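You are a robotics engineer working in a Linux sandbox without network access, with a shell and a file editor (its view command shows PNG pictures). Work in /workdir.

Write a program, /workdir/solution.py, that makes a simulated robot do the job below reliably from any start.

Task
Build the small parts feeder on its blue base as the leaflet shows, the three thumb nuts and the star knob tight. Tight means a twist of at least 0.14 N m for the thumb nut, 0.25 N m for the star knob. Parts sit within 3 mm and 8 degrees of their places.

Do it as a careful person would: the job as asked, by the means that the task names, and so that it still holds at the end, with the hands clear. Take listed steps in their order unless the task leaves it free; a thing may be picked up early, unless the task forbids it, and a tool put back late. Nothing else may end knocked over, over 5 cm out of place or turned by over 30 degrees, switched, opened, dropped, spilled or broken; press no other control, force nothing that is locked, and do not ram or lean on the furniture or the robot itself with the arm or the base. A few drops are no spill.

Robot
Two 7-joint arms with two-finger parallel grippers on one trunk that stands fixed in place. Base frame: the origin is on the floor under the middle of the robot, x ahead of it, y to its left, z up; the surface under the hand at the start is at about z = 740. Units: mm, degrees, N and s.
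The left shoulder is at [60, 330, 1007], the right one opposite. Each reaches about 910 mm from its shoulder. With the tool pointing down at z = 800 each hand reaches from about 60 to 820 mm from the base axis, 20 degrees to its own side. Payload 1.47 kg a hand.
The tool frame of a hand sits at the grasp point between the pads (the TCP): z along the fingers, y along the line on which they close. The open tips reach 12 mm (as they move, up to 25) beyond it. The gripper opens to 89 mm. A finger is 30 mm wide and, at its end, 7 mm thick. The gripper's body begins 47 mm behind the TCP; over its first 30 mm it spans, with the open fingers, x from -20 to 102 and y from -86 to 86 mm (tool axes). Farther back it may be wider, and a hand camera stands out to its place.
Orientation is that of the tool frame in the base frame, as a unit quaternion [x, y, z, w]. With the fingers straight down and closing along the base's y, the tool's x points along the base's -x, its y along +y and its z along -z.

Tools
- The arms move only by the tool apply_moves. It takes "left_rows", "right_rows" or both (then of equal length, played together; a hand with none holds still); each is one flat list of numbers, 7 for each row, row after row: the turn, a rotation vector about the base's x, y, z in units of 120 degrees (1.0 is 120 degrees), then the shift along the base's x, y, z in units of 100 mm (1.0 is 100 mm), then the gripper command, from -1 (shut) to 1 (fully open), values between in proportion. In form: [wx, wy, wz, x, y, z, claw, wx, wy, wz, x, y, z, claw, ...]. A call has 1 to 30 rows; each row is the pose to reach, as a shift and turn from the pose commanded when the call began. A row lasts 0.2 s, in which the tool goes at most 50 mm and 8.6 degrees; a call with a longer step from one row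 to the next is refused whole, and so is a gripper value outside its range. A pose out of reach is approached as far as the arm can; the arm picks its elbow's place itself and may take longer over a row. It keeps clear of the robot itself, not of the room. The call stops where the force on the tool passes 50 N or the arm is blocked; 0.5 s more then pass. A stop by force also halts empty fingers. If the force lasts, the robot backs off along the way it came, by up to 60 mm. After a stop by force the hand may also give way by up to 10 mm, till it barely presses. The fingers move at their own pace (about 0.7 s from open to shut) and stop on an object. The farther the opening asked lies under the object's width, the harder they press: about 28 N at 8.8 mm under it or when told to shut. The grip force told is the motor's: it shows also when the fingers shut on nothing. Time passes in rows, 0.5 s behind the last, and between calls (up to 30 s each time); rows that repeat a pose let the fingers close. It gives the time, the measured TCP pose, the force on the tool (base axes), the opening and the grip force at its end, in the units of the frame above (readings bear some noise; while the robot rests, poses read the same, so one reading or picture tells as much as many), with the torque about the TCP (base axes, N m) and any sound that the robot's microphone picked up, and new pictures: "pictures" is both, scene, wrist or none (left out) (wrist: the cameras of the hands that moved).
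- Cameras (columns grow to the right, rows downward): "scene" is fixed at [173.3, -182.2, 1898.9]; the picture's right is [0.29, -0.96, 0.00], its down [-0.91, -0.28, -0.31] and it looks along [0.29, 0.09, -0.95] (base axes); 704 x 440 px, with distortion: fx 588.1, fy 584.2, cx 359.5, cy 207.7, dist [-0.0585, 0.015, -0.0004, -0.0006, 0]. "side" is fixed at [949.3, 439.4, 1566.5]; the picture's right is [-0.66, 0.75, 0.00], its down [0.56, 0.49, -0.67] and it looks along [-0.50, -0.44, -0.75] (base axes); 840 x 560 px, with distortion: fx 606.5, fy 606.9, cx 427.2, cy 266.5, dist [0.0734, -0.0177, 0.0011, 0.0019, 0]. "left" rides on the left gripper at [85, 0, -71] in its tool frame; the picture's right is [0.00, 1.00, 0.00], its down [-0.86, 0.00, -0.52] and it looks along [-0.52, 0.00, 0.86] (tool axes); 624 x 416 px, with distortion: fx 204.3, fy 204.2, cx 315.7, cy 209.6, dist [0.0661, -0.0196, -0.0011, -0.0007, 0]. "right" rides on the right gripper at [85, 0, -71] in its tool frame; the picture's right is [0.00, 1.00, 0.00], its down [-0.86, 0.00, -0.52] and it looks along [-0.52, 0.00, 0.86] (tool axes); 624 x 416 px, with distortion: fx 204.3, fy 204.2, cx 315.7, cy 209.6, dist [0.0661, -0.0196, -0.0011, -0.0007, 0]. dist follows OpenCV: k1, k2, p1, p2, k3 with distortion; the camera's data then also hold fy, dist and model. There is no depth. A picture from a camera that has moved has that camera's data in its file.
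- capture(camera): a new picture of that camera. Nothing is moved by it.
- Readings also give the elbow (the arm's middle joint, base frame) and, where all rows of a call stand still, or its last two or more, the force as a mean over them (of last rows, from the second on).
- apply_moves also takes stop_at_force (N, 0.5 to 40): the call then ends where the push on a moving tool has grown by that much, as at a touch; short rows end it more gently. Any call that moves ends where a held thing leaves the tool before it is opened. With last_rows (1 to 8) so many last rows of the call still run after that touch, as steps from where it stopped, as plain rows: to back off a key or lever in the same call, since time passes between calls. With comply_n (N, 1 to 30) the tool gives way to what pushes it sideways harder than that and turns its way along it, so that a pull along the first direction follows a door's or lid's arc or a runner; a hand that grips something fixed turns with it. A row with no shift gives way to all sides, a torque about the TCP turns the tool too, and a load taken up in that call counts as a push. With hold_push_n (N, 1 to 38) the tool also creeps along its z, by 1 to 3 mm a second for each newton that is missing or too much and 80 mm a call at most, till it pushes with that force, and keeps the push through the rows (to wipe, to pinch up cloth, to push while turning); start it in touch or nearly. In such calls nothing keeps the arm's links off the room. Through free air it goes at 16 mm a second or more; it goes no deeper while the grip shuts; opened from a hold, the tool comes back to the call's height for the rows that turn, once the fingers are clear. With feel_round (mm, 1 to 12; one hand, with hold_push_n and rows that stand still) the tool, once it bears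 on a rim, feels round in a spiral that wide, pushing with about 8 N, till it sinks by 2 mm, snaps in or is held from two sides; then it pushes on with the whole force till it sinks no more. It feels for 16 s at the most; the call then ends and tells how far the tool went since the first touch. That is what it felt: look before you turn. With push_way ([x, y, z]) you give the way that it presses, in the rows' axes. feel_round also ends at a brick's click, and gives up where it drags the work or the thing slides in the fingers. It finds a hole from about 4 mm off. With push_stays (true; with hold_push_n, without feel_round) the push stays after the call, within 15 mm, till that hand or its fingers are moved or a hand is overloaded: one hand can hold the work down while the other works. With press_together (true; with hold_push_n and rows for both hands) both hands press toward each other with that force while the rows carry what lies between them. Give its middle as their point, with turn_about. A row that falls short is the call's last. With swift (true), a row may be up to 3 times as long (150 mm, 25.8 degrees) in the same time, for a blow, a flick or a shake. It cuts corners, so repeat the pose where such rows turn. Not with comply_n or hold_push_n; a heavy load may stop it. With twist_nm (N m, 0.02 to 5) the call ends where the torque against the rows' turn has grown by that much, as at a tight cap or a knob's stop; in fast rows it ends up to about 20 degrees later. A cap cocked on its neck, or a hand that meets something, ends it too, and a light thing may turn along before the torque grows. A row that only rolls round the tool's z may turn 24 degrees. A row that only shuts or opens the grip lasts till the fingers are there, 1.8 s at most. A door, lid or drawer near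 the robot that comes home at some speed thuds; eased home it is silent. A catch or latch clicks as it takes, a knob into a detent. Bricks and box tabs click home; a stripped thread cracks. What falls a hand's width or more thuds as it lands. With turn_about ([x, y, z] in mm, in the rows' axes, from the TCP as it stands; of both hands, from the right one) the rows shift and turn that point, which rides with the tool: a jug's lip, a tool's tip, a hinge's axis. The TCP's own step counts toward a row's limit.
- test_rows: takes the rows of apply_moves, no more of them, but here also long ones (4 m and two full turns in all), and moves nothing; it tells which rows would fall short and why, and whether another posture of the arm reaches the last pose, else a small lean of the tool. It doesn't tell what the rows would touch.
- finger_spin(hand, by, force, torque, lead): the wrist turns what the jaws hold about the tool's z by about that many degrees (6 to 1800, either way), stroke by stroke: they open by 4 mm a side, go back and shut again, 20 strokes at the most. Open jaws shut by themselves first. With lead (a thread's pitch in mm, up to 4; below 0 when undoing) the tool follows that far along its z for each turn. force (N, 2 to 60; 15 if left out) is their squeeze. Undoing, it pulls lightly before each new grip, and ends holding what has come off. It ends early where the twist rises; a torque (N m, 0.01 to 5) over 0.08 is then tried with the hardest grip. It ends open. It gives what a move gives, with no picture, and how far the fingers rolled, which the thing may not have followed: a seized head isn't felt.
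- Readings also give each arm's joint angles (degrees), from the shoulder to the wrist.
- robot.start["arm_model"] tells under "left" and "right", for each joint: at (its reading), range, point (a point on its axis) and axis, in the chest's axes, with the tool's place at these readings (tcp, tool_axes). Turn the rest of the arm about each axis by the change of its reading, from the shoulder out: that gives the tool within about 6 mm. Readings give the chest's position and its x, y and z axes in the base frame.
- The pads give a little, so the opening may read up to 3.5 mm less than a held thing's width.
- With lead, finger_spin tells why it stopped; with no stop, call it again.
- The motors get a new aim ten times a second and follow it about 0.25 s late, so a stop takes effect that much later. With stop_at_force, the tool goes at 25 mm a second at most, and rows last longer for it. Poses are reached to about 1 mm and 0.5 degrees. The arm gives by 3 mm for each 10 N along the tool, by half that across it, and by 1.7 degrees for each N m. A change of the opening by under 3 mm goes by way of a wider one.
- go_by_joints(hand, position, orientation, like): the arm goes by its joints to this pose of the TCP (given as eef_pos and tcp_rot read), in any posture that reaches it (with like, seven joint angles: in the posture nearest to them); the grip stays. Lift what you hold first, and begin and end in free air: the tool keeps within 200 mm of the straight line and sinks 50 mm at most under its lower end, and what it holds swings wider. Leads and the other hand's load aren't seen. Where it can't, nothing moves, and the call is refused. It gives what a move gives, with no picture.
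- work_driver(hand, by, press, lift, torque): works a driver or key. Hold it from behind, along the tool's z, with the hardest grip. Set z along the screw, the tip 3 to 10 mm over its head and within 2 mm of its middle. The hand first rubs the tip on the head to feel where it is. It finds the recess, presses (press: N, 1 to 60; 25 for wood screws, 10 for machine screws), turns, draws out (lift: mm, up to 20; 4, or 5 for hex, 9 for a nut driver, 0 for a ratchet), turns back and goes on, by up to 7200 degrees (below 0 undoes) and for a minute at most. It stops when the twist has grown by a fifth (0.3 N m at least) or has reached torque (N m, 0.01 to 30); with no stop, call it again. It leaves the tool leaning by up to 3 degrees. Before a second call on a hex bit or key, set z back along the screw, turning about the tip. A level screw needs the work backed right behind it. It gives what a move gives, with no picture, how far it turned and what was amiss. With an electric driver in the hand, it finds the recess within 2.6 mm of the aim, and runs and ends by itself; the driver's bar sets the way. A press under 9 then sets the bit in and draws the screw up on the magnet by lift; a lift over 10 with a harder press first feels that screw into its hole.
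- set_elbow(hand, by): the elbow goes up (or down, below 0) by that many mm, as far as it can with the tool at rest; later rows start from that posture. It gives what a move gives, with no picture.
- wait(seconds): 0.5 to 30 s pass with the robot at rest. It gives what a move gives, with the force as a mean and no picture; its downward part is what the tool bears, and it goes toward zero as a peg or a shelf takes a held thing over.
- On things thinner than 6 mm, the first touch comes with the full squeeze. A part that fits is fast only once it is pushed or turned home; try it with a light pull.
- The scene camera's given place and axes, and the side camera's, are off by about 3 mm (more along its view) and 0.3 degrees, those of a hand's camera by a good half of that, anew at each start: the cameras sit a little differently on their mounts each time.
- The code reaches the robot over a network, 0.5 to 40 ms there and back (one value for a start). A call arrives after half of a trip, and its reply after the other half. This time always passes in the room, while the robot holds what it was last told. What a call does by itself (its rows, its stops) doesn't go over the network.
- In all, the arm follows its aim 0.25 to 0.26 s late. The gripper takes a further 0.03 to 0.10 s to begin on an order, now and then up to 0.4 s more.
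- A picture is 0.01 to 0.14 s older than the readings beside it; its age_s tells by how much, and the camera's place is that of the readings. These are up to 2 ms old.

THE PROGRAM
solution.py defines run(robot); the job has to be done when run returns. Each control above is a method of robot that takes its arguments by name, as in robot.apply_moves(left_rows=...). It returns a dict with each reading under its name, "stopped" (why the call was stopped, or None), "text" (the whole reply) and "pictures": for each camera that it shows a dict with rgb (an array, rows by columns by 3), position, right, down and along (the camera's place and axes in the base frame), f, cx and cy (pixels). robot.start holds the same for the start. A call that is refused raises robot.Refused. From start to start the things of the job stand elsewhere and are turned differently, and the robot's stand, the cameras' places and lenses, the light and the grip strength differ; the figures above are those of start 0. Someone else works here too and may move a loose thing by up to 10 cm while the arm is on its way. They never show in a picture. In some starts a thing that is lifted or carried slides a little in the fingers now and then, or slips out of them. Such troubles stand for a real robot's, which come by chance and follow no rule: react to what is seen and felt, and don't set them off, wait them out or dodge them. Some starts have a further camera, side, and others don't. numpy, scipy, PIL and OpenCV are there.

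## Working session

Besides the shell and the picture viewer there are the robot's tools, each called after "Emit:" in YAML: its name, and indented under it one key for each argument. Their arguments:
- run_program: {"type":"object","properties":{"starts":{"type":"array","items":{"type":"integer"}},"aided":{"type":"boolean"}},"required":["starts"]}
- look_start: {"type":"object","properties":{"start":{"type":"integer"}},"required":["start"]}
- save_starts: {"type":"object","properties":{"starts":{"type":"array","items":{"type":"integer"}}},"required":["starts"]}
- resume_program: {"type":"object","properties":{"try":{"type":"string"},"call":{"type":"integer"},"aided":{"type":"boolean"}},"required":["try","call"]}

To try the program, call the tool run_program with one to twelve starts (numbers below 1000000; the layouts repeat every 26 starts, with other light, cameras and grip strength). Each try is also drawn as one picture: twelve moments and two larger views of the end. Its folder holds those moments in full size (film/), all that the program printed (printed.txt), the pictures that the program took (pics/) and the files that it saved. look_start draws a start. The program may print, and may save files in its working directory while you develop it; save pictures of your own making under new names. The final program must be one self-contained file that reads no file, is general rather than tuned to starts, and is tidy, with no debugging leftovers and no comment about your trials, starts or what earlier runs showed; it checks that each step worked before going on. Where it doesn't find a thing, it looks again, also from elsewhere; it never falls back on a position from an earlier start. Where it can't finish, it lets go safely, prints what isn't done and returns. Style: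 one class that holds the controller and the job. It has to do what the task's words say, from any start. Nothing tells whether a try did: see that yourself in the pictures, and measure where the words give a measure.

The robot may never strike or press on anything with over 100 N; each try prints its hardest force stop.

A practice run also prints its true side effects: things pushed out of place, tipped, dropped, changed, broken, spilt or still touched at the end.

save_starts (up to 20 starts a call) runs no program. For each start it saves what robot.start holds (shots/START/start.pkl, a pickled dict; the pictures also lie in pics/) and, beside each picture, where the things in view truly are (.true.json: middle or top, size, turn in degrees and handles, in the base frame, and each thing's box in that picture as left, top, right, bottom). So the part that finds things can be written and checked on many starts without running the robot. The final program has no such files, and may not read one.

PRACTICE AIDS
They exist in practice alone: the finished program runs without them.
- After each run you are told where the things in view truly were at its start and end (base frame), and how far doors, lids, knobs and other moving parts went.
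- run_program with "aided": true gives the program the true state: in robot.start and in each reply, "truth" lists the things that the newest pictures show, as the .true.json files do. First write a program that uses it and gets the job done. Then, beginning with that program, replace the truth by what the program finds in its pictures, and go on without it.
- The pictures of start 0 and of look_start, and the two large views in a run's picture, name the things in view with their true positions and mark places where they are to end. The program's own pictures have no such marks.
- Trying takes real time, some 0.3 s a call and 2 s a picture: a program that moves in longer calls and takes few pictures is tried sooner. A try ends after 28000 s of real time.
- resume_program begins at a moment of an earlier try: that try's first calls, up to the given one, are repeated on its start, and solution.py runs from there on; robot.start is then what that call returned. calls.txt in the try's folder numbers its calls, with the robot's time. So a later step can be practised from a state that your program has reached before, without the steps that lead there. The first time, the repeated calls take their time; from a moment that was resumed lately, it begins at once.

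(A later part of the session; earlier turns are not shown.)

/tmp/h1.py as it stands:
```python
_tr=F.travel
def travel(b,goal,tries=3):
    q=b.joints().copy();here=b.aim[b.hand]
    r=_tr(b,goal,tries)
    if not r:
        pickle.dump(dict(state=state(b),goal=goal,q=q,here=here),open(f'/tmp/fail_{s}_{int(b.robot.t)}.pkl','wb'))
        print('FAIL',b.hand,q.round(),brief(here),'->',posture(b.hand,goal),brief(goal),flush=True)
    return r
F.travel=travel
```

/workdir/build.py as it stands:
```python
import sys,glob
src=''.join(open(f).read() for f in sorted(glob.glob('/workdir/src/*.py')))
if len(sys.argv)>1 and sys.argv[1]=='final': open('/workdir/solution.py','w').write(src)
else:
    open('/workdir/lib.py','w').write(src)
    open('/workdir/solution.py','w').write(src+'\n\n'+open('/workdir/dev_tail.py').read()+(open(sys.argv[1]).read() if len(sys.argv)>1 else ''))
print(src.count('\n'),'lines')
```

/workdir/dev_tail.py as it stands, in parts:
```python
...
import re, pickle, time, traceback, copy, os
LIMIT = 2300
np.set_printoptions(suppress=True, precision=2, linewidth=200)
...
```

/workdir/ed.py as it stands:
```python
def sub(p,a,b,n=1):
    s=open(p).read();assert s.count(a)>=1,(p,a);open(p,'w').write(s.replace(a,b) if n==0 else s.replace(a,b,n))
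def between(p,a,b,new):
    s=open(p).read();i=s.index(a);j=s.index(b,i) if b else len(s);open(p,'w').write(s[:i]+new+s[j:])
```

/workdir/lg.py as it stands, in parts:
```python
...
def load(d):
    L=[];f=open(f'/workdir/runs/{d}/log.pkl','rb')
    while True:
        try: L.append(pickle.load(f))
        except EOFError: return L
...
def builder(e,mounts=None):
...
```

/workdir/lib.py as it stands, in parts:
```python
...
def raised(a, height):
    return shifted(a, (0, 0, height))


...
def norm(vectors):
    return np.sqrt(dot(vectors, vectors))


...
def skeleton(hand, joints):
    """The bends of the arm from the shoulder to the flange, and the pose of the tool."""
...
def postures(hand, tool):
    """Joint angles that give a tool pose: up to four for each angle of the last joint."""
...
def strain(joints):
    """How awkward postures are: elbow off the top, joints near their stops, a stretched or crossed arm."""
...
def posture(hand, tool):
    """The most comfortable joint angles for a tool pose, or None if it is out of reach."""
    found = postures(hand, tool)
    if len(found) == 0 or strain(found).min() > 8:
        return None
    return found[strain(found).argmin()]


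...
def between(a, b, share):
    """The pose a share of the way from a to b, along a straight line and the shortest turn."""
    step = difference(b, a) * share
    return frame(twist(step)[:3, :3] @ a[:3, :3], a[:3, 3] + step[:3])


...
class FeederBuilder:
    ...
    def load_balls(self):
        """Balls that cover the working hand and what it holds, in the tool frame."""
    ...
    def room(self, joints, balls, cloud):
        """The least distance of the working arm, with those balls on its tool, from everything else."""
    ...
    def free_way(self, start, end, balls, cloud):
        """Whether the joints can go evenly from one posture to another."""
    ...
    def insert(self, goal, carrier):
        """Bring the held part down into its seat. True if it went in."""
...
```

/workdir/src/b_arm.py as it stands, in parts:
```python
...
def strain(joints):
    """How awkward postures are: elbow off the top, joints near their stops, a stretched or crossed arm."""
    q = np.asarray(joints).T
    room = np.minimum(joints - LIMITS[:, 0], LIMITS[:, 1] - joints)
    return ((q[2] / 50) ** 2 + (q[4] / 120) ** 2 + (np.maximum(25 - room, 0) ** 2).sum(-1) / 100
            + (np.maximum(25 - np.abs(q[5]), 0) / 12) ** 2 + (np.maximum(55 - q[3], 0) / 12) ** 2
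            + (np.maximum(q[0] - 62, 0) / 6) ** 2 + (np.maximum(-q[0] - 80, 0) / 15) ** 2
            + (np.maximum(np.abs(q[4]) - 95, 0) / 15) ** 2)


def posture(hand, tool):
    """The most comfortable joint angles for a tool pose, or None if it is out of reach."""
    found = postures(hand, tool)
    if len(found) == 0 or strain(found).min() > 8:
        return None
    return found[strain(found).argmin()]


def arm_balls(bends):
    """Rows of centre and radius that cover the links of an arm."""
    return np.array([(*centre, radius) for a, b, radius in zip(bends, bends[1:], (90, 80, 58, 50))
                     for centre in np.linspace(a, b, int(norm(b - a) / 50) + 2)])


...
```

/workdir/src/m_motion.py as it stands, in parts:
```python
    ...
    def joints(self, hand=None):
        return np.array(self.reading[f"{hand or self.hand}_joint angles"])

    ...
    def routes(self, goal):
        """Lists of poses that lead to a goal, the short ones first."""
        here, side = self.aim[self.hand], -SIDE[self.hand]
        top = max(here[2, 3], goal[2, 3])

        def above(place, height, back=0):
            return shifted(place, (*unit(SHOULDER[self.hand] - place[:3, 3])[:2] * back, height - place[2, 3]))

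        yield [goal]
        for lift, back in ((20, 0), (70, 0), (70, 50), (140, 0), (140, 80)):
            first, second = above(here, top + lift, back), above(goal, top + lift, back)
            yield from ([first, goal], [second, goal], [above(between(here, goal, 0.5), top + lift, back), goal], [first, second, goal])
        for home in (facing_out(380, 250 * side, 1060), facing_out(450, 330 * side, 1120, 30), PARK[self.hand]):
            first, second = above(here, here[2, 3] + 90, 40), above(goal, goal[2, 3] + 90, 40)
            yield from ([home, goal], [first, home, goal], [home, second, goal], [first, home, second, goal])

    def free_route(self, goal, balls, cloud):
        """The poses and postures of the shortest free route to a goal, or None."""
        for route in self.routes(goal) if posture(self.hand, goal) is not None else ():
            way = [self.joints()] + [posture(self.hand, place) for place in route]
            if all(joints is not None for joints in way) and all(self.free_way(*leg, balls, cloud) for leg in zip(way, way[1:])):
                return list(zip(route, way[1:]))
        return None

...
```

```bash
cd /workdir && export OMP_NUM_THREADS=1 OPENBLAS_NUM_THREADS=1 && cat > /tmp/a3.py <<'E'
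import sys,glob; sys.path.insert(0,'/workdir')
from lg import *
import lib,__main__
for f in sorted(glob.glob('/tmp/fail_*.pkl')):
    d=pickle.load(open(f,'rb'));b=builder(dict(state=d['state']))
    b.reading[b.hand+'_joint angles']=d['q'];b.aim[b.hand]=d['here']
    balls,cloud=b.load_balls(),b.cloud();goal=d['goal'];q0=d['q'];q1=posture(b.hand,goal)
    def info(a,c):
        way=np.linspace(a,c,25);tips=np.array([skeleton(b.hand,j)[1][:3,3] for j in way])
        return f"bulge{norm(tips-np.linspace(tips[0],tips[-1],25)).max():.0f} dip{tips[[0,-1],2].min()-tips[:,2].min():.0f} room{min(b.room(j,balls,cloud) for j in way):.0f}"
    print(f,q0.round(),q1.round(),info(q0,q1),'ends',b.room(q0,balls,cloud).round(),b.room(q1,balls,cloud).round())
    for lift in (0,40,100):
      for n in (2,3,4):
        P=[raised(between(d['here'],goal,k/n),lift) for k in range(1,n)];Q=[q0]
        for k,p in enumerate(P):
            S=postures(b.hand,p)
            if not len(S): break
            want=Q[-1]+(q1-Q[-1])/(n-k)
            Q.append(S[(norm(S-want)/30+strain(S)/2).argmin()])
        else:
            Q.append(q1);print('  ',lift,n,[b.free_way(a,c,balls,cloud) for a,c in zip(Q,Q[1:])],[round(float(strain(q)),1) for q in Q])
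E
python3 /tmp/a3.py
```

```text
/tmp/fail_40_20.pkl [ -1.  -2.  27. 128.   9.  51. -66.] [-33.   2.  64. 163. 100. -63. -18.] bulge167 dip24 room-18 ends 16.0 21.0
   0 2 [False, True] [0.3, 3.6, 3.0]
   0 3 [True, True, False] [0.3, 1.0, 2.5, 3.0]
   0 4 [True, False, True, True] [0.3, 0.4, 3.7, 2.3, 3.0]
   40 2 [True, True] [0.3, 2.4, 3.0]
   40 3 [True, True, True] [0.3, 0.5, 2.3, 3.0]
   40 4 [True, True, True, True] [0.3, 0.4, 2.4, 2.1, 3.0]
   100 2 [True, True] [0.3, 0.8, 3.0]
   100 3 [True, True, True] [0.3, 0.3, 2.3, 3.0]
   100 4 [True, True, True, True] [0.3, 0.3, 0.9, 3.0, 3.0]
/tmp/fail_40_813.pkl [-27.  16.   6. 158. -85. -58.   6.] [ 12. -11.   8. 139.   2.  51. -51.] bulge148 dip39 room-28 ends 23.0 45.0
   0 2 [False, True] [0.6, 0.3, 0.0]
   0 3 [True, True, True] [0.6, 2.3, 0.1, 0.0]
   0 4 [True, True, True, True] [0.6, 1.4, 0.3, 0.0, 0.0]
   40 2 [False, True] [0.6, 0.3, 0.0]
   40 3 [False, True, True] [0.6, 1.0, 0.1, 0.0]
   40 4 [True, True, True, True] [0.6, 2.7, 0.2, 0.0, 0.0]
   100 2 [False, True] [0.6, 0.2, 0.0]
   100 3 [False, True, True] [0.6, 0.5, 0.1, 0.0]
   100 4 [True, False, True, True] [0.6, 3.6, 0.3, 0.1, 0.0]
/tmp/fail_40_815.pkl [-27.  16.   6. 158. -85. -58.   6.] [ 25. -21.  -1. 149.  -0.  52. -45.] bulge141 dip37 room-25 ends 23.0 45.0
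   0 2 [False, True] [0.6, 1.2, 0.0]
   0 3 [False, True, True] [0.6, 1.2, 0.2, 0.0]
   0 4 [False, True, True, True] [0.6, 1.4, 2.2, 0.4, 0.0]
   40 2 [False, True] [0.6, 0.7, 0.0]
   40 3 [True, False, True] [0.6, 3.5, 0.1, 0.0]
   40 4 [True, True, True, True] [0.6, 2.1, 1.2, 0.2, 0.0]
   100 2 [False, True] [0.6, 0.2, 0.0]
   100 3 [False, True, True] [0.6, 0.7, 0.1, 0.0]
   100 4 [True, False, True, True] [0.6, 3.6, 0.4, 0.1, 0.0]
/tmp/fail_40_816.pkl [ -96.   13.   75.  155. -100.  -47.   27.] [ 17. -15.   6. 144.   2.  51. -48.] bulge159 dip47 room-15 ends 83.0 45.0
   0 2 [False, True] [4.3, 0.2, 0.0]
   0 3 [True, False, True] [4.3, 3.9, 0.0, 0.0]
   0 4 [True, False, True, True] [4.3, 2.7, 0.4, 0.0, 0.0]
   40 2 [False, True] [4.3, 0.1, 0.0]
   40 3 [True, False, True] [4.3, 3.5, 0.0, 0.0]
   40 4 [True, True, False, True] [4.3, 3.0, 4.7, 0.0, 0.0]
   100 2 [False, True] [4.3, 0.1, 0.0]
   100 3 [True, False, True] [4.3, 4.2, 0.0, 0.0]
   100 4 [True, False, True, True] [4.3, 3.3, 0.1, 0.0, 0.0]
/tmp/fail_40_818.pkl [ -96.   13.   75.  155. -100.  -47.   27.] [ 14.  -8.   2. 137.   0.  51. -54.] bulge158 dip42 room-10 ends 83.0 45.0
   0 2 [False, True] [4.3, 0.1, 0.0]
   0 3 [True, False, True] [4.3, 4.4, 0.1, 0.0]
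   0 4 [True, False, True, True] [4.3, 5.3, 0.1, 0.0, 0.0]
   40 2 [False, True] [4.3, 0.1, 0.0]
   40 3 [True, False, True] [4.3, 4.7, 0.0, 0.0]
   40 4 [True, False, True, True] [4.3, 3.5, 0.1, 0.0, 0.0]
   100 2 [False, True] [4.3, 0.1, 0.0]
   100 3 [False, True, True] [4.3, 0.1, 0.0, 0.0]
   100 4 [True, False, True, True] [4.3, 3.6, 0.1, 0.0, 0.0]
/tmp/fail_43_319.pkl [ -8.   3.  79. 115.  -1.  64. -75.] [-88.  13.  24. 163. -98. -55.   6.] bulge309 dip36 room-15 ends 17.0 21.0
   0 2 [False, True] [2.5, 2.4, 1.8]
   0 3 [False, False, True] [2.5, 0.4, 3.4, 1.8]
   0 4 [False, True, False, True] [2.5, 0.3, 4.0, 3.4, 1.8]
   40 2 [False, True] [2.5, 3.0, 1.8]
   40 3 [True, False, True] [2.5, 0.1, 3.0, 1.8]
   40 4 [False, True, False, True] [2.5, 0.2, 2.4, 3.1, 1.8]
   100 2 [True, False] [2.5, 0.5, 1.8]
   100 3 [True, True, False] [2.5, 0.1, 2.6, 1.8]
   100 4 [True, True, True, False] [2.5, 0.3, 0.5, 3.5, 1.8]
```

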